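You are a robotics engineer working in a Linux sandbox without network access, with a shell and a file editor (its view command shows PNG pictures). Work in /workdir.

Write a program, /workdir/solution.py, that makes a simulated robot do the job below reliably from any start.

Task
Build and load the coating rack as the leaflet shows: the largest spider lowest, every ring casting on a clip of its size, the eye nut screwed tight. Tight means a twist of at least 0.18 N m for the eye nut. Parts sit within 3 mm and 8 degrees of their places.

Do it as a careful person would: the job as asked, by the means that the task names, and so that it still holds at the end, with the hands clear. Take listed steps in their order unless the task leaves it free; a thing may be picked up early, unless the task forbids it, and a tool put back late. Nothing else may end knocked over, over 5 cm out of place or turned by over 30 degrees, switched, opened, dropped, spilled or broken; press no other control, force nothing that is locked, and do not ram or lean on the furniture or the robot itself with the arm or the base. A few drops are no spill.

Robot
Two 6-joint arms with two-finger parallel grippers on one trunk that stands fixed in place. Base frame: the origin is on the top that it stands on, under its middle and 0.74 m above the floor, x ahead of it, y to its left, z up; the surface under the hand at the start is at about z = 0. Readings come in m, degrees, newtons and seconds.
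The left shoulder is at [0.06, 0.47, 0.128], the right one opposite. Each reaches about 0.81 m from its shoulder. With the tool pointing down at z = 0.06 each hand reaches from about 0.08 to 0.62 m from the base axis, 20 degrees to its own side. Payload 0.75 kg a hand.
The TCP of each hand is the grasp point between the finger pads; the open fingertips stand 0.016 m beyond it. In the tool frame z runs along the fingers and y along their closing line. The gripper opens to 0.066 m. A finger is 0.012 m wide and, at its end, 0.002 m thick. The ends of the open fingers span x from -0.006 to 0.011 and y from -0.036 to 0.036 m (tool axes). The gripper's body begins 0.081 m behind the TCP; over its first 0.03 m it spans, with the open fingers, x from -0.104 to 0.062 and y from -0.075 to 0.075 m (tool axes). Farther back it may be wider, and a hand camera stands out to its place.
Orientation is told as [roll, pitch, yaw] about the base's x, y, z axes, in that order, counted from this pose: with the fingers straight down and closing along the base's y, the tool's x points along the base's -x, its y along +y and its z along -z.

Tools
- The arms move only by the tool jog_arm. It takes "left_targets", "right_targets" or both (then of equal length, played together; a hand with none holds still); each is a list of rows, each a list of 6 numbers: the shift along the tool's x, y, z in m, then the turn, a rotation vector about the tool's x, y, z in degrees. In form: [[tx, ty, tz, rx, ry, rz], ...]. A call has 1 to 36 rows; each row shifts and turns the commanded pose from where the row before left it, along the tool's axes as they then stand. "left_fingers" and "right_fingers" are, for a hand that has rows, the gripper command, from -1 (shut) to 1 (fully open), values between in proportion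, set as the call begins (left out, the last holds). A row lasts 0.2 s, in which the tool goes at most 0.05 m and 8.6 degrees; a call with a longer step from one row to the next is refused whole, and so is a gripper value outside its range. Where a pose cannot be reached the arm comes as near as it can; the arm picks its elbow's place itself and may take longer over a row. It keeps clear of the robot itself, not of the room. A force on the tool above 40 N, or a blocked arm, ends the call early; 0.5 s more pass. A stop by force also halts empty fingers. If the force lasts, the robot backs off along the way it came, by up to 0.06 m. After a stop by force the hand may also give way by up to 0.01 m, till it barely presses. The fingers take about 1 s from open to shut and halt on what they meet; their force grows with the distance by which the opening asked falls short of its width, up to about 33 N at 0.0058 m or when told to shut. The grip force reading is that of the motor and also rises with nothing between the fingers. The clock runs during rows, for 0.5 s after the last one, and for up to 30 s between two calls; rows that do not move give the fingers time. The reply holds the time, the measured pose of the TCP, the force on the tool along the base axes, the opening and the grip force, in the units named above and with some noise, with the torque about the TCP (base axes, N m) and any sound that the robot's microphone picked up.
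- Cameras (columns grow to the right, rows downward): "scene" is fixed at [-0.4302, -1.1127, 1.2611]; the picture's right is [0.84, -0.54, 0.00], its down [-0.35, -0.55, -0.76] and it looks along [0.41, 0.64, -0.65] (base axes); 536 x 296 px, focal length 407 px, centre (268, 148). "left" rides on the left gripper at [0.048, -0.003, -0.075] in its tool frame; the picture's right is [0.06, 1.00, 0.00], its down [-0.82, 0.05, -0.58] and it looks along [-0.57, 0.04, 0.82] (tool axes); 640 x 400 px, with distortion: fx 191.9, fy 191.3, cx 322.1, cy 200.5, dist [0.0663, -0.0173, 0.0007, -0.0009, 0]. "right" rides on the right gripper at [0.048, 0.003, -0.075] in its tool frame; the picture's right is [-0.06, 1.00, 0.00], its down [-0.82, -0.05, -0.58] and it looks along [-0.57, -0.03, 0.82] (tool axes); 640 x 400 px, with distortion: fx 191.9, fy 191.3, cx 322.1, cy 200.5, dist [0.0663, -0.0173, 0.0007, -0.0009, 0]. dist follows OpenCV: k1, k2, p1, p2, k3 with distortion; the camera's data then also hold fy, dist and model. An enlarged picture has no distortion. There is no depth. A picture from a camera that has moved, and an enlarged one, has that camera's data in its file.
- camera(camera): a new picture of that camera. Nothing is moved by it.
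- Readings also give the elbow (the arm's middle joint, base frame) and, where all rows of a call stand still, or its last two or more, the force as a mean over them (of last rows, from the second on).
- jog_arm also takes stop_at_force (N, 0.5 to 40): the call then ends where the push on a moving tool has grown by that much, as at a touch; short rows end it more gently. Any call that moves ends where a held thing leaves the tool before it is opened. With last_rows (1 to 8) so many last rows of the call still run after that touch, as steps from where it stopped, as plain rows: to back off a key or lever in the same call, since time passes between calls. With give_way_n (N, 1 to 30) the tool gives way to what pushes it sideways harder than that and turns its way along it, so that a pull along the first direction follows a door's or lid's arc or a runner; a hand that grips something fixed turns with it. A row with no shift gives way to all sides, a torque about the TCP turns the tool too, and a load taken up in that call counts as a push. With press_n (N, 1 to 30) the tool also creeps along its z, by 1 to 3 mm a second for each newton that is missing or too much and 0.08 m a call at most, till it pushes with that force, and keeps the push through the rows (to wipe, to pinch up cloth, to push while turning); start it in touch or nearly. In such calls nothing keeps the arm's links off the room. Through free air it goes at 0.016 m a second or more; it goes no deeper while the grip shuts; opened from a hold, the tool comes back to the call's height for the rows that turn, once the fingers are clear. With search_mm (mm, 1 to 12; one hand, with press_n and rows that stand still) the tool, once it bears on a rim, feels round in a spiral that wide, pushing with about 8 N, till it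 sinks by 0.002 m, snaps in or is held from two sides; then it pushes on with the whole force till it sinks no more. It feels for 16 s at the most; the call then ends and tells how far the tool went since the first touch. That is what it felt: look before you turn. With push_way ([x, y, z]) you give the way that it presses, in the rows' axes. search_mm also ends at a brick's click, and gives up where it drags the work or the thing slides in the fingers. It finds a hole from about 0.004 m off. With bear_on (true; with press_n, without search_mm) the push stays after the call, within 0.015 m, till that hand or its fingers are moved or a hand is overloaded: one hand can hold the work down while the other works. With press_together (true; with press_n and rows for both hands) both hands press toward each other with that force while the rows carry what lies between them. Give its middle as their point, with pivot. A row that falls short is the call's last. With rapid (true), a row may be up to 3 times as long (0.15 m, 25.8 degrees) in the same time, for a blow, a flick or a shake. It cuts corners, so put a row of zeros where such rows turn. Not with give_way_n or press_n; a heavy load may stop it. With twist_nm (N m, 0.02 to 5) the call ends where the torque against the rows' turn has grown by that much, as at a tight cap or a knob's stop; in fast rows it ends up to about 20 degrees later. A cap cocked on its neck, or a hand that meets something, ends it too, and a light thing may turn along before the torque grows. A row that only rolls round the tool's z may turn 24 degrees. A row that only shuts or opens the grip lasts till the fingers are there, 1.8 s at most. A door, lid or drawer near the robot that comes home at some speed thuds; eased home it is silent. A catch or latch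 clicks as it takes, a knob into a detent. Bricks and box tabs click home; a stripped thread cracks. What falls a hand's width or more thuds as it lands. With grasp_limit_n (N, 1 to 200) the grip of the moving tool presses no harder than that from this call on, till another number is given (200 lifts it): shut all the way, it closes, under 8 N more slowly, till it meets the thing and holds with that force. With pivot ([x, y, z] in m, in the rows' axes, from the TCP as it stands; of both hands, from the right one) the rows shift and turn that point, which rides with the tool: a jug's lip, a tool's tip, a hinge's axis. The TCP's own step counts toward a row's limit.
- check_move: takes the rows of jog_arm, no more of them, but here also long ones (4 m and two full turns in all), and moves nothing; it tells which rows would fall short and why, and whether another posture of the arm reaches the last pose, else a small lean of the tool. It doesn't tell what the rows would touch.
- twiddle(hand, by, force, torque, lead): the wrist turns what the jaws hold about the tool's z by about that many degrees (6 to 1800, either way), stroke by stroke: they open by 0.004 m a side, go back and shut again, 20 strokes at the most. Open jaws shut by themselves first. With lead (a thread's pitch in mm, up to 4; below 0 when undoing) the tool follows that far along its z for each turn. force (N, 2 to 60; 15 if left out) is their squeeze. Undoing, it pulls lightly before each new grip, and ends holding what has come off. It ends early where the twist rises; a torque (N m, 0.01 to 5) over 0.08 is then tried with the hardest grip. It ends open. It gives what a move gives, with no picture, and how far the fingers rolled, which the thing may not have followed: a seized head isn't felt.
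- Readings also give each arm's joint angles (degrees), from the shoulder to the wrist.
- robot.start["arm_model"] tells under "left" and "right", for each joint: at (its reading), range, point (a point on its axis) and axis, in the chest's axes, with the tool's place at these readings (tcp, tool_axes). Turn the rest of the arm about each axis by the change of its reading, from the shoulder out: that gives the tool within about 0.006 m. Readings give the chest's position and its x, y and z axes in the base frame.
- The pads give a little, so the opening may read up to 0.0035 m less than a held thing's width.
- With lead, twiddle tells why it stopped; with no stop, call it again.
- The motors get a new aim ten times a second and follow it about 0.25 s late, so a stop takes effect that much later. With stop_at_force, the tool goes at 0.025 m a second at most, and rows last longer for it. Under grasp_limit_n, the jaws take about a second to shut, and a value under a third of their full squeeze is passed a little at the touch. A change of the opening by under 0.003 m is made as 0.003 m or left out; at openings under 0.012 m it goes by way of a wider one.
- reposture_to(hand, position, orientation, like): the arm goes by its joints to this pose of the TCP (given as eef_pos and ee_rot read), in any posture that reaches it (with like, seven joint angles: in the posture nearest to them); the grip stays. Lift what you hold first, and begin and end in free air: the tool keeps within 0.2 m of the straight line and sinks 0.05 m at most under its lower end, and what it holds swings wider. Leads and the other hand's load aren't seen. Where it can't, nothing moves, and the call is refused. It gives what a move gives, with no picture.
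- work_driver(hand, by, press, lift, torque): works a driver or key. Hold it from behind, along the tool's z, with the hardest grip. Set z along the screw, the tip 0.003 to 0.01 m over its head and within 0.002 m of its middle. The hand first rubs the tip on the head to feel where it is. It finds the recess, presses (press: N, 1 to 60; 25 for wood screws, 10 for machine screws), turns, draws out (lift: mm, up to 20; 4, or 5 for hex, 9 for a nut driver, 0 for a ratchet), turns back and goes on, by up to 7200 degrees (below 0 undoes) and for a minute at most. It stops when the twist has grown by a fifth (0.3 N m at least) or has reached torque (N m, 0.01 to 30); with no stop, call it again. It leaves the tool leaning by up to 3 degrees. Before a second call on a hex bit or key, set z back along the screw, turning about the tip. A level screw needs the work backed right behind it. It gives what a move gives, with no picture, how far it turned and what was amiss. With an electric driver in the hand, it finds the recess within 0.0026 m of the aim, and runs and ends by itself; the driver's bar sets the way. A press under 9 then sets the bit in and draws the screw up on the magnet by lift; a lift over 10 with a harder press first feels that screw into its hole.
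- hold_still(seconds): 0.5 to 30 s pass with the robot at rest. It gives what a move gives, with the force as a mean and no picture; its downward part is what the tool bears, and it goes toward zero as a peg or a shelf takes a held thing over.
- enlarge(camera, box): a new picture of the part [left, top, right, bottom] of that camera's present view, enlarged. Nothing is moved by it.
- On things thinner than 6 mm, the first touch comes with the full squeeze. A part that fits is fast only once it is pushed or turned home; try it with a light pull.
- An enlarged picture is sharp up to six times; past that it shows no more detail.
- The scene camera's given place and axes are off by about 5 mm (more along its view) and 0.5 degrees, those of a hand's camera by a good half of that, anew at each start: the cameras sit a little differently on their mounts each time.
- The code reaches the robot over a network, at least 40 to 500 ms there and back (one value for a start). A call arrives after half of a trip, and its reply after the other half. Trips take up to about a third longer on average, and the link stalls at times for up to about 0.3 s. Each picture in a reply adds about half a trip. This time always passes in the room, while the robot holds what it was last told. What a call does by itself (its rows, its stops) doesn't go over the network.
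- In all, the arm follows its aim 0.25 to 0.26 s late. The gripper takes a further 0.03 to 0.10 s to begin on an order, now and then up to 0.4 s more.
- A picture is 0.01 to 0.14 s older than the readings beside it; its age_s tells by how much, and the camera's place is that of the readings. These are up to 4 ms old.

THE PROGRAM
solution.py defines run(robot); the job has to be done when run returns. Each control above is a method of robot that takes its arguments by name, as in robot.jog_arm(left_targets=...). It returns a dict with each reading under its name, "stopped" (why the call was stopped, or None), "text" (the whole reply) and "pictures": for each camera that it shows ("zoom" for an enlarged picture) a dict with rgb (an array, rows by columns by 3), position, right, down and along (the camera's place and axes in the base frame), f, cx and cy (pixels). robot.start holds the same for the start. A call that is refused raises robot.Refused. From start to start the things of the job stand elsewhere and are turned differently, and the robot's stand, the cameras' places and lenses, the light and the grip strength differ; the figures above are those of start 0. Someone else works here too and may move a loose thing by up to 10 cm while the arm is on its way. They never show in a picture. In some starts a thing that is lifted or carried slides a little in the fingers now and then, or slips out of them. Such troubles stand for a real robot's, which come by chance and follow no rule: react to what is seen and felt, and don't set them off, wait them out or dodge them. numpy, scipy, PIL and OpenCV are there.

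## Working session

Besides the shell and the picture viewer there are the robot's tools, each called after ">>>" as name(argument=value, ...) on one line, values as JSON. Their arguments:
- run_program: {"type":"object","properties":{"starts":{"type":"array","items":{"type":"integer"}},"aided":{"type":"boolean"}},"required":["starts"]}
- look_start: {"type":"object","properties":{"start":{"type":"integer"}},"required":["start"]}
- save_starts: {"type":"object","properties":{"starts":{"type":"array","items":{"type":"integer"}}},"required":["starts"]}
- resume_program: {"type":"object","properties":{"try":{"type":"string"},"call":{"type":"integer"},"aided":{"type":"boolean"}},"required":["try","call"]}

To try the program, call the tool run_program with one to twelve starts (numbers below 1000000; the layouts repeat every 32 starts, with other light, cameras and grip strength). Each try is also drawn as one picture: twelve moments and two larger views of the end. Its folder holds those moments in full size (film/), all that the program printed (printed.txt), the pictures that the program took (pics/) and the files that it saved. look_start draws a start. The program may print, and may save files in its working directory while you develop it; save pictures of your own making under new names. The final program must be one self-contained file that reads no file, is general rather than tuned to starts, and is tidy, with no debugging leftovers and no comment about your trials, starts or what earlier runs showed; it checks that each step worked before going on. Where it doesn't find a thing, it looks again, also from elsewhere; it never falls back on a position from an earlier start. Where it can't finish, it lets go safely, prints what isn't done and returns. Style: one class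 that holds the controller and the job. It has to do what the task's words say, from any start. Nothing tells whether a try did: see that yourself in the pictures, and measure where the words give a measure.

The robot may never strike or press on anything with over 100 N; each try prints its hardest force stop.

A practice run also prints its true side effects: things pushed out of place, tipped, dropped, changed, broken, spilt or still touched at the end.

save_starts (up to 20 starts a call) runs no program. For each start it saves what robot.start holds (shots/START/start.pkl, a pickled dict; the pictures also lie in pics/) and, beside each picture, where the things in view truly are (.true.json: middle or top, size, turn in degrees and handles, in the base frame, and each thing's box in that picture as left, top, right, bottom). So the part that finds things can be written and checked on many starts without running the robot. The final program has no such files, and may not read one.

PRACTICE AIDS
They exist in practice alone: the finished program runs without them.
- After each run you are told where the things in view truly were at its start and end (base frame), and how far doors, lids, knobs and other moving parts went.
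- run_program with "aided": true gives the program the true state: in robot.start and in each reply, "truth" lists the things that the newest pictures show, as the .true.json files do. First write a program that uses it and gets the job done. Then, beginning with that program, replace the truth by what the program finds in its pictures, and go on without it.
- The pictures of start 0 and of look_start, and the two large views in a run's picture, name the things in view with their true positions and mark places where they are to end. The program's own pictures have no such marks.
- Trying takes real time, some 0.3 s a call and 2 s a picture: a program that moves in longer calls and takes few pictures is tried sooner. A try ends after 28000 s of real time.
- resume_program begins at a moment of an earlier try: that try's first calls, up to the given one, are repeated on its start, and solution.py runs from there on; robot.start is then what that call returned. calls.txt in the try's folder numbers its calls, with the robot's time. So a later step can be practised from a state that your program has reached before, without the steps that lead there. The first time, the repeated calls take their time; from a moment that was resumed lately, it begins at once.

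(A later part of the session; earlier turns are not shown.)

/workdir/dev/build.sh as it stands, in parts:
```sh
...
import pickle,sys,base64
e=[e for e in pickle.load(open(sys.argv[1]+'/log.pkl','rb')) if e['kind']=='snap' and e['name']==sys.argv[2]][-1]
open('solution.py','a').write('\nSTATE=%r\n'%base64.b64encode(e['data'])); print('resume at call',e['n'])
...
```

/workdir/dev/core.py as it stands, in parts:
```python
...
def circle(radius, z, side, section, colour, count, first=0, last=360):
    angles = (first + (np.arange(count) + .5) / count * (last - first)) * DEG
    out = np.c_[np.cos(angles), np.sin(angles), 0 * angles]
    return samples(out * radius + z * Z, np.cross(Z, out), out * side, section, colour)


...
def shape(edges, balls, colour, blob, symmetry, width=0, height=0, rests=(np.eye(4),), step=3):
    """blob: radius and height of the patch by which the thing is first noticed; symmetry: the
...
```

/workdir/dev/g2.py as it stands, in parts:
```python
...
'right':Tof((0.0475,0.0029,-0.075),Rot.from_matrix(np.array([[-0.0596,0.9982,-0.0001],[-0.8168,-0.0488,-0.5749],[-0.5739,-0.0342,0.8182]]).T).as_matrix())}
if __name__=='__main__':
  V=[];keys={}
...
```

```bash
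cd /workdir; cat > dev/v.py <<'E'
"""v.py run  n1,n2,..|a:b  [cols scale] : pictures with their best/last fits;  v.py run list"""
import pickle,sys,cv2,numpy as np,glob
def load(run): return pickle.load(open((glob.glob(f'/workdir/runs/{run}*')[0])+'/log.pkl','rb'))
def picture(e):
    p=dict(e['pic']); p['rgb']=cv2.imdecode(e['jpg'],1); p['image']=p['rgb'].astype(np.float32); return p
if __name__=='__main__':
    L=load(sys.argv[1]); P={e['n']:e for e in L if e['kind']=='pic'}; F={}
    for e in L:
        if e['kind']=='fit': F.setdefault(e['n'],[]).append(e)
    if sys.argv[2]=='list':
        a,b=map(int,sys.argv[3].split(':')) if len(sys.argv)>3 else (0,1e9)
        for n,e in P.items():
            if a<=n<=b:
                fs=sorted(F.get(n,[]),key=lambda f:-f['share'])[:3]
                print(n,e['pic']['hand'][0],'full' if 'dist' in e['pic'] else 'z%.1f'%(e['pic']['f']/192),'; '.join('%s %.2f %d (%.0f,%.0f,%.0f)'%(f['what'],f['share'],f['count'],*f['pose'][:3,3]*1e3) for f in fs))
        sys.exit()
    ns=[]
    for part in sys.argv[2].split(','):
        if ':' in part: a,b=map(int,part.split(':')); ns+=[n for n in P if a<=n<=b]
        else: ns.append(int(part))
    cols=int(sys.argv[3]) if len(sys.argv)>3 else 3; sc=float(sys.argv[4]) if len(sys.argv)>4 else .8
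    ims=[]
    for n in ns:
        im=picture(P[n])['rgb'][:,:,::-1]; im=cv2.copyMakeBorder(im,0,max(0,400-im.shape[0]),0,max(0,640-im.shape[1]),0)[:400,:640]
        im=cv2.resize(im,None,fx=sc,fy=sc,interpolation=cv2.INTER_AREA if sc<1 else cv2.INTER_CUBIC); txt=str(n); done=[]
        for f in sorted(F.get(n,[]),key=lambda f:-f['share']):
            if f['uv'] is None or any(np.linalg.norm(f['pose'][:3,3]-d)<.012 for d in done): continue
            if done and f['share']<.45: continue
            done.append(f['pose'][:3,3]); txt+=' %s %.2f'%(f['what'],f['share'])
            for u,g in zip(f['uv'].astype(float),f['good']): cv2.circle(im,tuple(np.round((u+.5)*sc-.5).astype(int).tolist()),1,(0,0,255) if g else (255,255,0),-1)
        cv2.putText(im,txt,(4,14),0,0.5,(255,0,255),1); ims.append(im)
    while len(ims)%cols: ims.append(ims[0]*0)
    cv2.imwrite('/workdir/view/a.png',np.vstack([np.hstack(ims[i:i+cols]) for i in range(0,len(ims),cols)]))
E
head -22 runs/011_start11/printed.txt; python3 dev/v.py 011 list 70:200
```

```text
True
left off [0. 0. 0. 0. 0. 0.] sag [0. 0. 0. 0. 0. 0.] mount [0. 0. 0. 0. 0. 0.]
right off [ 0.   -0.24  0.08  2.02 -0.38 -1.09] sag [ 0.   -0.    0.01  0.04 -0.06  0.  ] mount [ 1.76  0.87 -2.47  0.06  0.24  0.39]
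   stand [306.1  13.6   0. ] 0.0
True
left off [-0.88  0.09 -0.08  1.21  0.56 -3.07] sag [0.   0.   0.01 0.01 0.03 0.  ] mount [ 0.04  1.76 -1.6   0.09  0.24  0.06]
right off [-0.62 -0.27  0.12  2.02 -0.38 -1.09] sag [ 0.   -0.    0.01  0.04 -0.06  0.  ] mount [ 1.75  0.86 -2.47  0.05  0.25  0.39]
   stand [311.2  10.8   0. ] 0.0
   tray [305.7 329.3   0. ] -9.7
right None 0.98 59 [-0.03  0.23 -0.44  0.27 -0.71  0.34]
right None 0.98 59 [-0.19  0.23 -0.03  0.2  -0.68  0.16]
right stand 0.96 75 [-0.69 -0.28  0.26  0.01  0.05 -1.45]
right stand 0.97 76 [ 0.02 -0.17 -0.37  0.33  0.14 -0.37]
right stand 0.95 74 [-0.02 -0.62 -0.   -0.22  0.08  0.28]
right stand 0.95 73 [-0.13  0.02  0.17 -0.23  0.02  0.87]
right stand 1.0 79 [ 0.66  0.61 -0.13 -0.09 -0.54  0.85]
right stand 0.95 74 [ 0.33 -0.04  0.   -0.   -0.03  0.94]
right stand 0.95 58 [-0.01  0.31 -0.8   0.23 -0.    0.89]
right stand 0.99 70 [0.27 0.16 0.06 0.39 0.14 0.69]
right stand 0.9 70 [-0.26 -0.11  0.26  0.63  0.51  0.65]
right stand 0.98 61 [-0.3   0.72 -0.02  0.07  0.01  0.61]
left None 0.62 37 [-0.08 -0.12 -0.49  0.04 -0.12 -0.06]
70 l z5.9 medium ring 0.70 53 (319,362,19); small ring 0.50 32 (329,365,-0); medium ring 0.47 36 (322,367,-0)
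71 l z5.9 small ring 0.81 52 (375,285,19); small ring 0.52 33 (381,288,1); medium ring 0.39 30 (377,288,0)
72 l z5.9 small ring 0.69 44 (387,351,17); small ring 0.47 30 (392,355,2); medium ring 0.32 24 (381,351,20)
73 l z5.8 large ring 0.85 73 (220,245,22); large ring 0.50 43 (220,246,11); medium ring 0.42 32 (216,244,20)
74 l z5.9 small ring 0.78 28 (397,415,20); small ring 0.57 25 (403,424,0); medium ring 0.54 20 (402,414,20)
75 l z5.9 medium ring 0.81 61 (331,428,19); medium ring 0.76 57 (333,436,2); small ring 0.46 29 (340,432,0)
77 l full small ring 1.00 35 (375,214,0); small ring 1.00 33 (363,219,20); small ring 1.00 63 (397,350,0)
78 l z5.9 medium ring 0.51 20 (719,102,20); large ring 0.48 20 (718,98,20); medium ring 0.42 16 (725,93,-0)
79 l z5.9 medium ring 0.45 9 (227,-174,20); small ring 0.40 17 (223,-187,-0); small ring 0.38 6 (226,-176,20)
80 l z5.9 medium ring 0.47 36 (234,307,20); small ring 0.41 26 (243,307,20); large ring 0.35 30 (234,309,5)
81 l z5.8 medium ring 0.74 56 (319,361,19); small ring 0.55 35 (323,358,20); medium ring 0.54 41 (327,363,2)
82 l z5.8 small ring 0.91 32 (376,214,-0); small ring 0.75 24 (365,219,20); medium ring 0.49 18 (371,213,0)
83 l z5.9 medium ring 0.57 43 (264,442,0); small ring 0.30 19 (273,441,0); large ring 0.29 25 (269,443,1)
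84 l z6.1 small ring 0.57 17 (318,-220,0); medium ring 0.56 15 (323,-218,-0); large ring 0.52 13 (328,-216,0)
85 l z5.8 small ring 0.70 44 (387,349,18); small ring 0.65 41 (398,351,0); large ring 0.44 37 (407,345,-1)
87 l full small ring 0.89 57 (385,351,20); small ring 0.66 42 (387,350,0); small ring 0.65 40 (671,425,20)
88 l z5.8 large ring 0.36 10 (664,581,20); medium ring 0.32 6 (650,573,20); small ring 0.23 5 (662,581,20)
89 l z6.0 small ring 0.81 52 (386,352,20); small ring 0.48 31 (387,350,1); medium ring 0.39 30 (384,350,-0)
90 l z5.8 medium ring 0.27 20 (672,426,20); small ring 0.27 17 (670,434,20); small ring 0.25 16 (663,419,-0)
91 l z5.8 small ring 0.50 10 (682,228,0); large ring 0.45 9 (669,227,-0); medium ring 0.42 11 (673,229,-0)
93 l full large ring 0.80 20 (255,441,20); small ring 0.79 19 (268,452,0); medium ring 0.74 17 (259,439,20)
94 l z5.7 large ring 0.88 29 (255,441,19); medium ring 0.76 26 (259,438,20); small ring 0.74 25 (264,434,20)
95 l z6.0 medium ring 0.62 20 (328,375,0); large ring 0.62 26 (325,375,-1); small ring 0.29 18 (323,382,20)
96 l z5.9 small ring 0.31 14 (314,9,20); medium ring 0.29 17 (321,5,20); small ring 0.27 11 (320,5,-0)
98 l full large ring 0.96 25 (318,373,-0); small ring 0.75 12 (320,371,0); small ring 0.65 15 (579,-74,20)
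99 l z5.9 small ring 0.36 9 (578,-71,20); medium ring 0.29 8 (583,-71,20); large ring 0.28 8 (582,-72,20)
100 l z6.0 large ring 0.92 22 (318,373,-0); medium ring 0.83 52 (320,364,20); large ring 0.61 35 (316,365,19)
102 l full large ring 0.84 21 (226,253,0); small ring 0.71 29 (324,6,0); large ring 0.68 58 (250,388,1)
103 l z5.9 large ring 0.33 28 (736,-210,-0); medium ring 0.29 21 (737,-209,0); small ring 0.22 13 (735,-212,-0)
104 l z5.9 large ring 0.79 67 (238,320,2); medium ring 0.53 40 (245,316,-0); small ring 0.43 27 (251,317,-1)
105 l z6.0 large ring 0.75 64 (250,389,1); medium ring 0.59 44 (257,385,-1); small ring 0.44 27 (241,387,0)
106 l z5.9 large ring 0.81 22 (227,253,0); large ring 0.79 65 (223,246,17); medium ring 0.54 19 (220,249,0)
107 l z5.8 small ring 0.45 20 (314,11,20); small ring 0.41 17 (325,7,0); medium ring 0.27 13 (330,3,-0)
109 l full small ring 0.56 35 (678,405,20); small ring 0.54 14 (193,298,0); medium ring 0.53 39 (696,409,0)
110 l z6.1 medium ring 0.48 15 (192,301,21); small ring 0.35 9 (189,300,-0); large ring 0.33 12 (189,291,-0)
111 l z5.9 medium ring 0.29 22 (679,410,20); large ring 0.27 23 (680,413,20); large ring 0.26 22 (679,409,-1)
114 r full small spider 0.94 128 (446,-205,0); medium spider 0.88 120 (270,-395,0); small spider 0.67 91 (270,-394,0)
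115 r z5.9 small spider 0.97 132 (446,-205,-1); medium spider 0.62 84 (447,-205,-2); large spider 0.54 73 (446,-205,-1)
116 r z3.7 medium spider 0.70 95 (270,-395,-1); small spider 0.46 62 (270,-394,-1); large spider 0.41 56 (270,-394,-0)
117 r z3.3 large spider 0.49 67 (286,-224,-1); small spider 0.31 42 (286,-222,-0); medium spider 0.24 32 (286,-223,0)
118 r z5.9 collar 0.71 34 (428,-502,2)
119 r z5.0 spacer 0.31 5 (230,260,0)
121 r full collar 0.96 46 (430,-503,-0); nut 0.67 22 (366,1,0); nut 0.57 43 (414,-430,14)
122 r z6.0 collar 0.46 22 (429,-503,0)
123 r z6.0 nut 0.33 25 (417,-421,13); nut 0.31 18 (445,-427,-0)
124 r z5.5 nut 0.32 21 (366,1,0); nut 0.18 9 (361,30,14)
126 r full medium spider 0.98 133 (270,-395,-0); collar 0.83 40 (430,-504,-0); small spider 0.68 93 (270,-395,0)
127 r z4.6 medium spider 0.60 81 (270,-395,-1); small spider 0.41 56 (269,-395,0); large spider 0.36 49 (270,-395,-1)
128 r z3.8 large spider 0.55 47 (286,-224,-2); small spider 0.49 42 (286,-225,-1); medium spider 0.43 36 (286,-225,-1)
129 r z5.8 collar 0.60 29 (429,-503,0)
130 r z5.9 nut 0.37 20 (273,-397,0); nut 0.18 14 (260,-395,14)
131 r z5.8 nut 0.34 26 (416,-424,13); nut 0.34 23 (429,-431,0)
132 r z5.8 spacer 0.58 28 (421,-550,1)
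133 r z5.8 spacer 0.46 22 (394,-383,1)
135 r full spacer 0.65 13 (445,-427,0); nut 0.58 15 (444,-419,-0); nut 0.54 13 (433,-403,14)
136 r z6.1 nut 0.38 9 (413,-418,14); nut 0.33 9 (441,-425,-0)
137 r z6.1 spacer 0.54 15 (447,-428,0)
139 r full collar 0.67 8 (314,249,0); spacer 0.64 7 (721,206,-0); nut 0.52 14 (305,-249,-0)
140 r z6.1 collar 0.00 0 (312,249,0)
141 r z6.1 nut 0.48 15 (306,-250,-0); nut 0.16 5 (297,-235,14)
142 r z5.8 spacer 0.33 7 (722,204,0)
144 r full collar 0.88 42 (431,-502,-0); medium spider 0.87 106 (271,-393,0); large spider 0.67 79 (286,-223,0)
145 r z3.3 medium spider 0.59 74 (271,-393,-0); large spider 0.44 52 (271,-393,-0); small spider 0.38 52 (271,-394,1)
146 r z3.1 large spider 0.56 68 (287,-222,-2); small spider 0.40 54 (287,-226,1); medium spider 0.40 52 (287,-223,-1)
147 r z5.9 collar 0.58 28 (431,-502,0)
148 r z5.9 nut 0.34 26 (417,-422,13); nut 0.27 17 (435,-436,1)
150 r full medium spider 0.91 86 (270,-396,-1); large spider 0.80 82 (286,-226,-1); small spider 0.78 76 (270,-396,0)
151 r z5.4 medium spider 0.80 78 (271,-398,-3); small spider 0.61 60 (270,-396,-0); large spider 0.54 50 (270,-396,-1)
152 r z4.7 large spider 0.54 60 (286,-226,-2); small spider 0.41 47 (285,-224,1); medium spider 0.38 43 (285,-224,1)
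153 r z4.9 large spider 0.54 60 (286,-226,-2); small spider 0.41 47 (285,-224,1); medium spider 0.38 43 (285,-224,1)
155 r full collar 0.78 31 (431,-501,0); nut 0.70 39 (416,-429,14); spacer 0.54 7 (406,-548,0)
156 r z6.1 collar 0.65 31 (432,-501,-0)
157 r z6.1 nut 0.52 35 (416,-428,13); nut 0.31 19 (444,-439,-0)
158 r z6.1 spacer 0.27 6 (406,-550,-0)
160 r full nut 0.61 19 (423,-225,14); large spider 0.57 74 (285,-225,0); nut 0.51 25 (426,422,14)
161 r z2.7 large spider 0.37 49 (284,-225,-1); small spider 0.33 45 (284,-224,0); medium spider 0.32 43 (283,-224,0)
162 r z6.0 nut 0.30 9 (424,-223,14); nut 0.00 0 (417,-239,0)
163 r z5.9 nut 0.19 9 (424,423,14); nut 0.14 9 (425,396,-0)
```

```bash
cd /workdir; python3 dev/v.py 011 73,71,104,117,127,122,132,131,114,121,77,16
```

```text
Traceback (most recent call last):
  File "/workdir/dev/v.py", line 24, in <module>
    im=picture(P[n])['rgb'][:,:,::-1]; im=cv2.copyMakeBorder(im,0,max(0,400-im.shape[0]),0,max(0,640-im.shape[1]),0)[:400,:640]
               ~^^^
KeyError: 16
```

View /workdir/view/a.png

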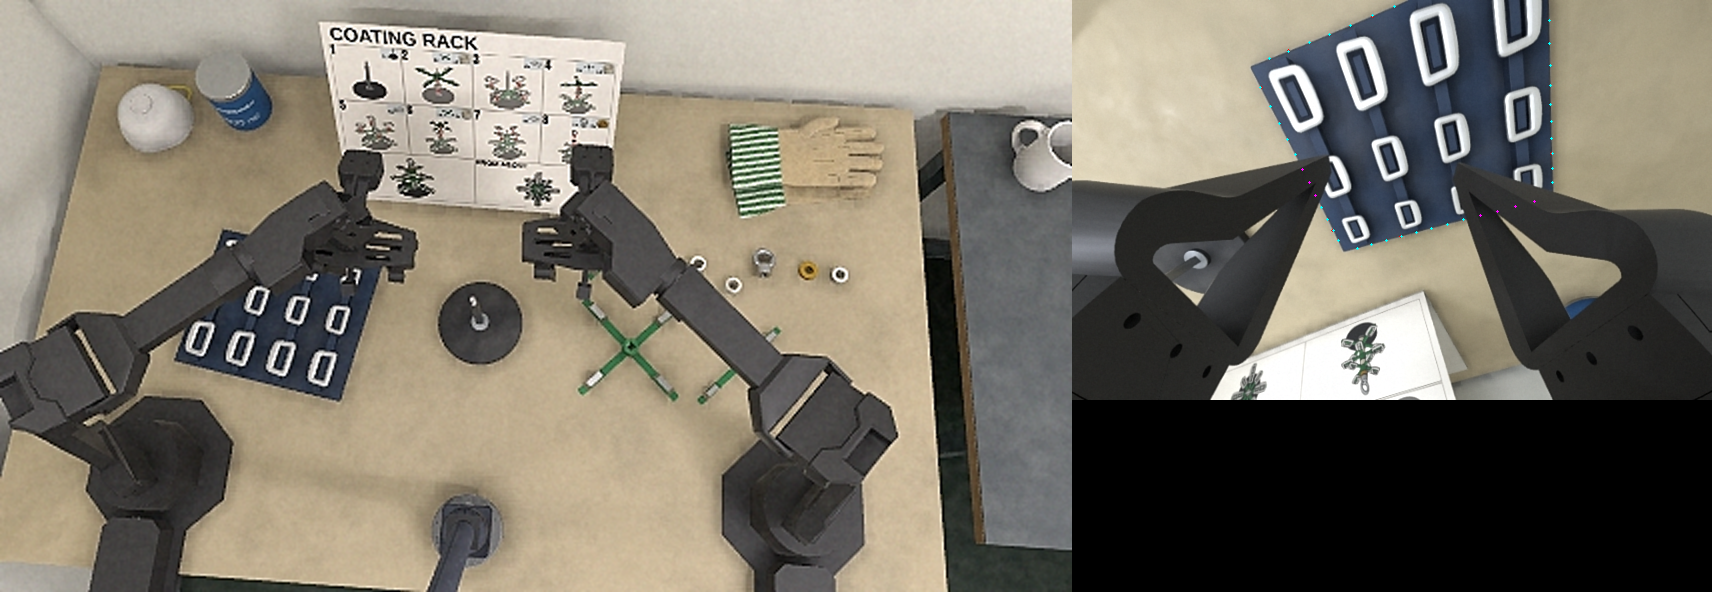

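```bash
cd /workdir && wc -l src/*.py dev/*.py dev/*.sh && cat src/a_geom.py src/b_shapes.py
```

```text
   182 src/a_geom.py
   176 src/b_shapes.py
   133 src/c_vision.py
   195 src/d_motion.py
   245 src/e_seeing.py
     3 src/z_end.py
    11 dev/a1.py
    39 dev/a2.py
    36 dev/a3.py
    34 dev/a4.py
    14 dev/a5.py
    15 dev/a6.py
    11 dev/a7.py
    42 dev/base.py
    25 dev/cam.py
   934 dev/core.py
    16 dev/fing.py
    62 dev/fit.py
    20 dev/g1.py
    43 dev/g2.py
    17 dev/g3.py
    84 dev/geo1.py
    30 dev/geo2.py
    18 dev/geo3.py
    25 dev/kin.py
    24 dev/look.py
    35 dev/m1.py
    13 dev/mont.py
    13 dev/p1.py
    12 dev/sheet.py
    11 dev/tags.py
    17 dev/truth.py
    33 dev/v.py
    50 dev/wrap.py
    16 dev/x1.py
    17 dev/zero.py
    13 dev/build.sh
  2664 total
"""Builds and loads the coating rack with two arms and their hand cameras.

Every thing is found by fitting its known outline to edges in the pictures. The joint and
camera errors are calibrated on the stand and the tray first. Each part is then measured
before the grip, in the fingers, and again where it ends.
"""
import itertools
from types import SimpleNamespace

import cv2
import numpy as np
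from numpy.linalg import inv, norm
from scipy.ndimage import gaussian_filter1d, maximum_filter
from scipy.spatial.distance import cdist
from scipy.spatial.transform import Rotation

MM = 1e-3
DEG = np.pi / 180
X, Y, Z = np.eye(3)


# ---------------------------------------------------------------- poses (4 x 4 matrices)

def shift(x=0.0, y=0.0, z=0.0):
    pose = np.eye(4)
    pose[:3, 3] = x, y, z
    return pose


def turn(axis, angle):
    pose = np.eye(4)
    pose[:3, :3] = cv2.Rodrigues(np.asarray(axis, float) * angle)[0]
    return pose


def from_twist(twist):
    return shift(*twist[:3]) @ turn(twist[3:], 1.0)


def to_twist(pose):
    return np.r_[pose[:3, 3], Rotation.from_matrix(pose[:3, :3]).as_rotvec()]


def from_axes(position, axes):
    pose = shift(*position)
    pose[:3, :3] = Rotation.from_matrix(np.transpose(axes)).as_matrix()
    return pose


def flat(x, y, yaw=0.0, z=0.0):
    return shift(x, y, z) @ turn(Z, yaw)


def yaw_of(pose):
    return np.arctan2(pose[1, 0], pose[0, 0])


def carried(pose, points):
    return points @ pose[:3, :3].T + pose[:3, 3]


def unit(vectors):
    return vectors / np.maximum(norm(vectors, axis=-1, keepdims=True), 1e-12)


def apart(a, b):
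    """Distance between two poses, seen from above."""
    return norm(a[:2, 3] - b[:2, 3])


# ---------------------------------------------------------------- the arms

HANDS = ('left', 'right')
OTHER = {'left': 'right', 'right': 'left'}
SENSE = {'left': -1, 'right': 1}
SHOULDER = {'left': np.array([0.06, 0.47, 0.128]), 'right': np.array([0.06, -0.47, 0.128])}
UPPER_ARM, FOREARM, HAND_LENGTH = np.array([0.0595, 0, 0.3]), 0.3, 0.1998
LONGEST_REACH = 0.597
JOINT_LOW = np.array([-120, -95, 15, -150, 12, -168]) * DEG
JOINT_HIGH = np.array([120, 66, 168, 150, 121, 168]) * DEG
STIFFNESS = np.array([80, 80, 80, 40, 40, 10])
DOWN = turn(Y, np.pi)
FULL_OPENING = 0.066
FINGERTIP = 0.0165
PAD = np.array([0.003, 0, 0.0115])
MOUNT = {hand: from_axes((0.0475, 0.0028 * s, -0.0753),
                         [(-0.0597 * s, 0.9982, 0), (-0.8168, -0.0489 * s, -0.5748),
                          (-0.5738, -0.0343 * s, 0.8183)]) for hand, s in SENSE.items()}
# Boxes round the gripper in mm (x, |y|, z from and to); the first four ride on a finger.
GRIPPER_BOXES = MM * np.array([
    (-3, 9, 0, 5, 9, 16.5), (-8, 12, 0, 10, -2, 9), (-18, 20, 0, 20, -24, -2),
    (-29, 33, 0, 27, -72, -24), (-25, 25, 0, 79, -102, -70), (20, 65, 0, 11, -94, -67),
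    (-120, -20, 0, 25, -140, -89), (-38, 38, 0, 38, -228, -100)])


def chain(hand, q):
    """The tool's pose, and a point on each joint's axis with that axis' direction."""
    s = SENSE[hand]
    links = (SHOULDER[hand], 0 * Z, UPPER_ARM, FOREARM * Z, 0 * Z, 0 * Z)
    pose, points, axes = np.eye(4), [], []
    for link, axis, angle in zip(links, (s * Z, Y, Y, s * Z, Y, s * Z), q):
        pose = pose @ shift(*link) @ turn(axis, angle)
        points.append(pose[:3, 3])
        axes.append(pose[:3, :3] @ axis)
    return pose @ shift(z=HAND_LENGTH), np.array(points), np.array(axes)


def jacobian(hand, q, point=None):
    pose, points, axes = chain(hand, q)
    point = pose[:3, 3] if point is None else point
    return np.hstack([np.cross(axes, point - points), axes]).T


def gravity_levers(hand, q):
    return -jacobian(hand, q, carried(chain(hand, q)[0], -0.13 * Z))[2]


def wrist_of(hand, pose):
    return pose[:3, 3] - HAND_LENGTH * pose[:3, 2] - SHOULDER[hand]


def solve_joints(hand, pose):
    """Joint angles with the elbow up; a pose beyond reach gives the stretched arm."""
    wrist, upper = wrist_of(hand, pose), norm(UPPER_ARM)
    out, length = norm(wrist[:2]), norm(wrist)
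    bend = np.arccos(min(1.0, (upper ** 2 + length ** 2 - FOREARM ** 2) / (2 * upper * length)))
    first = np.arctan2(out, wrist[2]) - bend
    second = np.arctan2(out - upper * np.sin(first), wrist[2] - upper * np.cos(first))
    first -= np.arctan2(UPPER_ARM[0], UPPER_ARM[2])
    bearing = np.arctan2(wrist[1], wrist[0])
    rest = turn(Y, -second) @ turn(Z, -bearing) @ pose
    s = SENSE[hand]
    return np.array([s * bearing, first, second - first, s * np.arctan2(rest[1, 2], rest[0, 2]),
                     np.arccos(np.clip(rest[2, 2], -1, 1)), s * np.arctan2(rest[2, 1], -rest[2, 0])])


def reach_left(hand, pose):
    """How far (m, with 1 degree as 1 mm) a pose lies within the arm's limits."""
    spare = LONGEST_REACH - norm(wrist_of(hand, pose))
    if spare < 0:
        return spare
    q = solve_joints(hand, pose)
    return min(spare, np.min(np.minimum(q - JOINT_LOW, JOINT_HIGH - q)) / DEG * MM)


def leaned(hand, pose):
    """The pose, leaning toward the shoulder just as far as the arm needs to get there."""
    across = unit(np.cross(pose[:3, 3] - SHOULDER[hand], Z))
    place = shift(*pose[:3, 3])
    for _ in range(40):
        if norm(wrist_of(hand, pose)) <= LONGEST_REACH:
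            break
        pose = place @ turn(across, 2 * DEG) @ inv(place) @ pose
    return pose


def facing(eye, target, yaw):
    """The tool's pose that puts the camera at `eye` with `target` in the clear part of its view."""
    pose = turn(Z, yaw) @ DOWN
    have, want = pose[:3, :3] @ unit(np.array([-.14, 0, 1])), unit(np.subtract(target, eye))
    axis = np.cross(have, want)
    swing = turn(unit(axis), np.arctan2(norm(axis), have @ want))
    return shift(*eye) @ swing @ pose @ shift(-MOUNT['left'][0, 3], 0, -MOUNT['left'][2, 3])


def room_around(hand, pose, opening, balls):
    """The gap between the gripper and forearm and these balls, and under the gripper's body."""
    boxes = GRIPPER_BOXES.copy()
    boxes[:4, 2:4] += opening / 2
    local = carried(inv(pose), balls[:, :3])
    local[:, 1] = np.abs(local[:, 1])
    near = norm(local, axis=1) < .28
    outside = np.maximum(boxes[:, 0::2] - local[near, None], local[near, None] - boxes[:, 1::2])
    gaps = norm(np.maximum(outside, 0), axis=2) - balls[near, 3:]
    elbow, wrist = chain(hand, solve_joints(hand, pose))[1][2:4]
    forearm = cdist(np.linspace(elbow, wrist, 8), balls[:, :3]) - balls[:, 3] - .04
    body = boxes[3:].copy()
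    body[:, 2] = -body[:, 3]
    floor = pose[2, 3] + np.minimum(body[:, 0::2] * pose[2, :3], body[:, 1::2] * pose[2, :3]).sum(1)
    return min(gaps.min(initial=1.0), forearm.min(), floor.min())


# ---------------------------------------------------------------- shapes of the things (mm)
# An outline is a table of samples: place, direction along the edge, direction outward, the
# rounded box section there (half width, half height, radius) and the weights of red, green
# and blue under which the thing is brighter than what lies around it.

GREEN, BRASS, WHITE, DARK = (-.7, 1, -.3), (.5, .5, -1), (0, 0, 1), (-.33, -.33, -.34)
LIGHT, STEEL, BRIGHT_STEEL, BLUE = (.33, .33, .34), (-1.5, 0, 1.5), (-.7, 0, 1.4), (-.8, 0, .4)
SHARP = (0, 0, 0)
SIZES = ('large', 'medium', 'small')
FLANGE_TOP, POST_TOP, STUD_TOP = 0.016, 0.124, 0.148
RING_ON_TRAY, RING_ON_ARM = 0.020, 0.0028
# size: reach of the arms, place of the clips, half length of a clip's top, turn of the hole
SPIDERS = {'large': (104.5, 74.5, 13.5, 0), 'medium': (87, 62, 10.1, 45), 'small': (70, 50.2, 6.7, 0)}
RINGS = {'large': (27, 17.5), 'medium': (22.5, 15.5), 'small': (17.5, 13.5)}
# Half of a ring's outer edge and of its hole, as shares of its half length and half width.
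RING_EDGE = ((0, -1), (.75, -.99), (.93, -.88), (1, -.6), (.94, .45), (.86, .72), (.68, .86),
             (.35, .96), (0, 1))
RING_HOLE = ((0, .35), (.69, .35), (.69, -.51), (0, -.51))
RING_ROUNDING = 1.5, 0.8
NUT = SimpleNamespace(radius=11, barrel=15, eye=30.5, eye_radius=14.5, wire=4)


def samples(places, along, outward, section, colour):
    parts = (places, along, outward, section, colour)
    return np.hstack([np.broadcast_to(part, np.shape(places)) for part in parts])


def line(start, end, outward, section, colour, count):
    start, way = np.array(start, float), np.subtract(end, start)
    along = unit(way)
    outward = unit(outward - along * (along @ outward))
    places = start + np.outer((np.arange(count) + .5) / count, way)
    return samples(places, along, outward, section, colour)


def bar(start, end, across, section, colour, count):
    return np.vstack([line(start, end, side * across, section, colour, count) for side in (1, -1)])


def circle(radius, z, side, section, colour, count, first=0, last=360):
    angles = (first + (np.arange(count) + .5) / count * (last - first)) * DEG
    out = np.c_[np.cos(angles), np.sin(angles), 0 * angles]
    return samples(out * radius + z * Z, np.cross(Z, out), out * side, section, colour)


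def cylinder(radius, height, colour, count, first=0, last=360):
    return circle(radius - 1, height / 2, 1, (1, height / 2, .4), colour, count, first, last)


def moved(edges, pose):
    rotation = pose[:3, :3].T
    return np.hstack([carried(pose, edges[:, :3]), edges[:, 3:6] @ rotation,
                      edges[:, 6:9] @ rotation, edges[:, 9:]])


def around(edges, count):
    return np.vstack([moved(edges, turn(Z, 2 * np.pi * k / count)) for k in range(count)])


def beads(start, end, radius):
    """Balls (x, y, z, radius) in a row: the body of a thing, for sight lines and clearance."""
    count = 1 + int(np.ceil(norm(np.subtract(end, start)) / radius))
    return np.c_[np.linspace(start, end, count), np.full(count, radius)]


def hoop(radius, z, ball):
    out = circle(radius, z, 1, SHARP, WHITE, int(2 * np.pi * radius / ball) + 1)[:, :3]
    return np.c_[out, np.full(len(out), ball)]


def moved_balls(balls, pose):
    return np.c_[carried(pose, balls[:, :3]), balls[:, 3]]


def shape(edges, balls, colour, blob, symmetry, width=0, height=0, rests=(np.eye(4),), step=3):
    """blob: radius and height of the patch by which the thing is first noticed; symmetry: the
    turns that leave it the same (0: any); rests: how it can lie; step: the first search's grid."""
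    edges = np.vstack(edges) * np.repeat([MM, 1, 1, MM, 1], 3)
    return SimpleNamespace(edges=edges, balls=np.vstack(balls) * MM, colour=np.array(colour),
                           blob=np.array(blob) * MM, symmetry=symmetry, width=width * MM,
                           height=height * MM, rests=rests, step=step * MM,
                           radius=norm(edges[:, :2], axis=1).max())


def spider_shape(tip, clip, top, hole_turn):
    section, z = (4.57, 1.3, .4), 1.3
    hole = line((5.4, -4, 19.5), (5.4, 4, 19.5), -X, SHARP, LIGHT, 3)
    arm = np.vstack([
        bar((15, 0, z), (clip - top - 9, 0, z), Y, section, GREEN, 7),
        bar((tip - 5, 0, z), (tip - 1, 0, z), Y, section, GREEN, 2),
        line((tip - 1, -4, z), (tip - 1, 4, z), X, (1, z, .4), GREEN, 3),
        bar((clip - top + 1, 0, 14.75), (clip + top - 1, 0, 14.75), Y, (3, .2, 0), WHITE, 3),
        cylinder(12.4, 20, GREEN, 4, 33, 57), moved(hole, turn(Z, hole_turn * DEG))])
    body = np.vstack([beads((16, 0, z), (tip - 4, 0, z), 4),
                      beads((clip - top, 0, 10), (clip + top, 0, 10), 4.5)])
    balls = [moved_balls(body, turn(Z, k * np.pi / 2)) for k in range(4)] + [(0, 0, 10, 12.4)]
    return shape([around(arm, 4)], balls, GREEN, (13, 12), 4, 24.8, 20)


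def ring_shape(half_length, half_width):
    edges = []
    for corners, rounding in zip((RING_EDGE, RING_HOLE), RING_ROUNDING):
        points = np.c_[np.multiply(corners, (half_length, half_width)), np.full(len(corners), 2.5)]
        for start, end in zip(points, points[1:]):
            out, count = unit(np.cross(end - start, Z)), int(norm(end - start) / 3.5) + 1
            for mirror in ((1, 1, 1), (-1, 1, 1)):
                edges.append(line((start - 2 * out) * mirror, (end - 2 * out) * mirror, out * mirror,
                                  (2, 2.5, rounding), WHITE, count))
    a, b = .83 * half_length, .72 * half_width
    corners = [(a, -b, 2.5), (a, .9 * b, 2.5), (-a, .9 * b, 2.5), (-a, -b, 2.5), (a, -b, 2.5)]
    balls = [beads(p, q, .29 * half_width) for p, q in zip(corners, corners[1:])]
    rests = (np.eye(4), shift(z=RING_ON_TRAY))
    return shape(edges, balls, WHITE, (.8 * half_length, 3), 1, 2 * half_width, 5, rests, 2)


def nut_shape():
    wire = (NUT.wire,) * 3
    eye = [circle(NUT.eye_radius, 0, 1, wire, STEEL, 26, -40, 220),
           circle(NUT.eye_radius, 0, -1, wire, STEEL, 14, -25, 205)]
    upright = shift(z=NUT.eye) @ turn(X, np.pi / 2)
    edges = [moved(np.vstack(eye), upright), circle(NUT.radius - 1, 1, 1, (1, 1, .7), STEEL, 24),
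             bar((0, 0, 1.5), (0, 0, NUT.barrel - 1.5), X, (0, 0, 0), STEEL, 6)]
    edges[-1][:, 9:12] = NUT.radius
    balls = [moved_balls(hoop(NUT.eye_radius, 0, NUT.wire), upright), (0, 0, 8.5, NUT.radius)]
    lying = shift(0, 25 * MM, 14.1 * MM) @ turn(X, 103 * DEG)
    return shape(edges, balls, STEEL, (17, 9), 2, 2 * NUT.wire, 49, (lying, np.eye(4)), 2)


def leaflet_shape():
    lean = np.array([148, 0, 257])
    edges = [line((0, -205, 0), (0, 205, 0), -X, SHARP, WHITE, 24)]
    edges += [line(210 * side, 210 * side + .4 * lean, side, SHARP, WHITE, 8) for side in (Y, -Y)]
    rows = [share * lean + 12 * unit(np.cross(Y, lean)) for share in np.linspace(.03, .97, 15)]
    rows += [(185 - 37 * share, 0, 257 * share) for share in np.linspace(.04, .9, 10)]
    balls = [beads(row - 200 * Y, row + 200 * Y, 14) for row in np.array(rows)]
    return shape(edges, balls, WHITE, (0, 0), 1, step=10)


def tray_shape():
    section = (1, 3, .5)
    sides = np.vstack([line((110.9, -125, 3), (110.9, 125, 3), X, section, BLUE, 16),
                       line((-102, 133.9, 3), (102, 133.9, 3), Y, section, BLUE, 16)])
    balls = [beads((x, -123, 0), (x, 123, 0), 14) for x in np.linspace(-100, 100, 9)]
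    return shape([around(sides, 2)], balls, BLUE, (120, 6), 2, step=10)


def finger_edges(opening):
    corners = np.array([(-2.5, 0, 16.5), (8.3, 0, 16.5), (7.45, 2.1, 16.1), (-17.35, 4.1, -24.8),
                        (13, 14.66, -11.8)]) + opening / MM / 2 * Y
    edges = []
    for side in (1, -1):
        back, front, outer, up_back, up_outer = corners * (1, side, 1)
        edges += [line(back + X, front - X, np.array([0, -side, .3]), SHARP, DARK, 6),
                  line(back - Z, up_back, np.array([-.3, -side, 0]), SHARP, DARK, 12),
                  line(outer - Z, up_outer, np.array([1, 0, .5]), SHARP, DARK, 12)]
    return np.vstack(edges) * np.repeat([MM, 1, 1, MM, 1], 3)


POST_BALLS = [beads((0, 0, 22), (0, 0, 122), 7), beads((0, 0, 130), (0, 0, 144), 4)]
SHAPES = {
    'stand': shape([circle(64, 5.2, 1, (2, 5.2, 1), DARK, 56), circle(13.9, 16.5, 1, SHARP, LIGHT, 16),
                    bar((0, 0, 135), (0, 0, 144), X, (3.9, 3.9, 3.9), BRIGHT_STEEL, 5)],
                   POST_BALLS + [hoop(58, 3, 8), hoop(42, 1, 9)], DARK, (66, 10), 0, step=6),
    'post': shape([around(line((5, -4, 16.6), (5, 4, 16.6), X, SHARP, DARK, 5), 4),
                   bar((0, 0, 19), (0, 0, 120), X, (5, 5, 0), DARK, 40)],
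                  [beads((0, 0, 21), (0, 0, 122), 4.9)], DARK, (0, 0), 4, step=.5),
    'spacer': shape([circle(11, 15.7, 1, SHARP, WHITE, 28), circle(7.3, 15.5, -1, SHARP, WHITE, 20)],
                    [hoop(6, 5, 5), hoop(6.5, 11.5, 4.5)], BRIGHT_STEEL, (11, 14), 0, 22, 16, step=1.5),
    'collar': shape([cylinder(13, 10, BRASS, 32), circle(6, 9.5, -1, SHARP, BRASS, 16)],
                    [hoop(8.5, 5, 4.8)], BRASS, (13, 7), 0, 26, 10, step=2),
    'nut': nut_shape(), 'leaflet': leaflet_shape(), 'tray': tray_shape(),
    **{size + ' spider': spider_shape(*SPIDERS[size]) for size in SIZES},
    **{size + ' ring': ring_shape(*RINGS[size]) for size in SIZES}}
MAST = np.vstack([beads((0, 0, 0), (0, 0, .06), .055), beads((0, 0, .06), (-.02, 0, .4), .035)])
```

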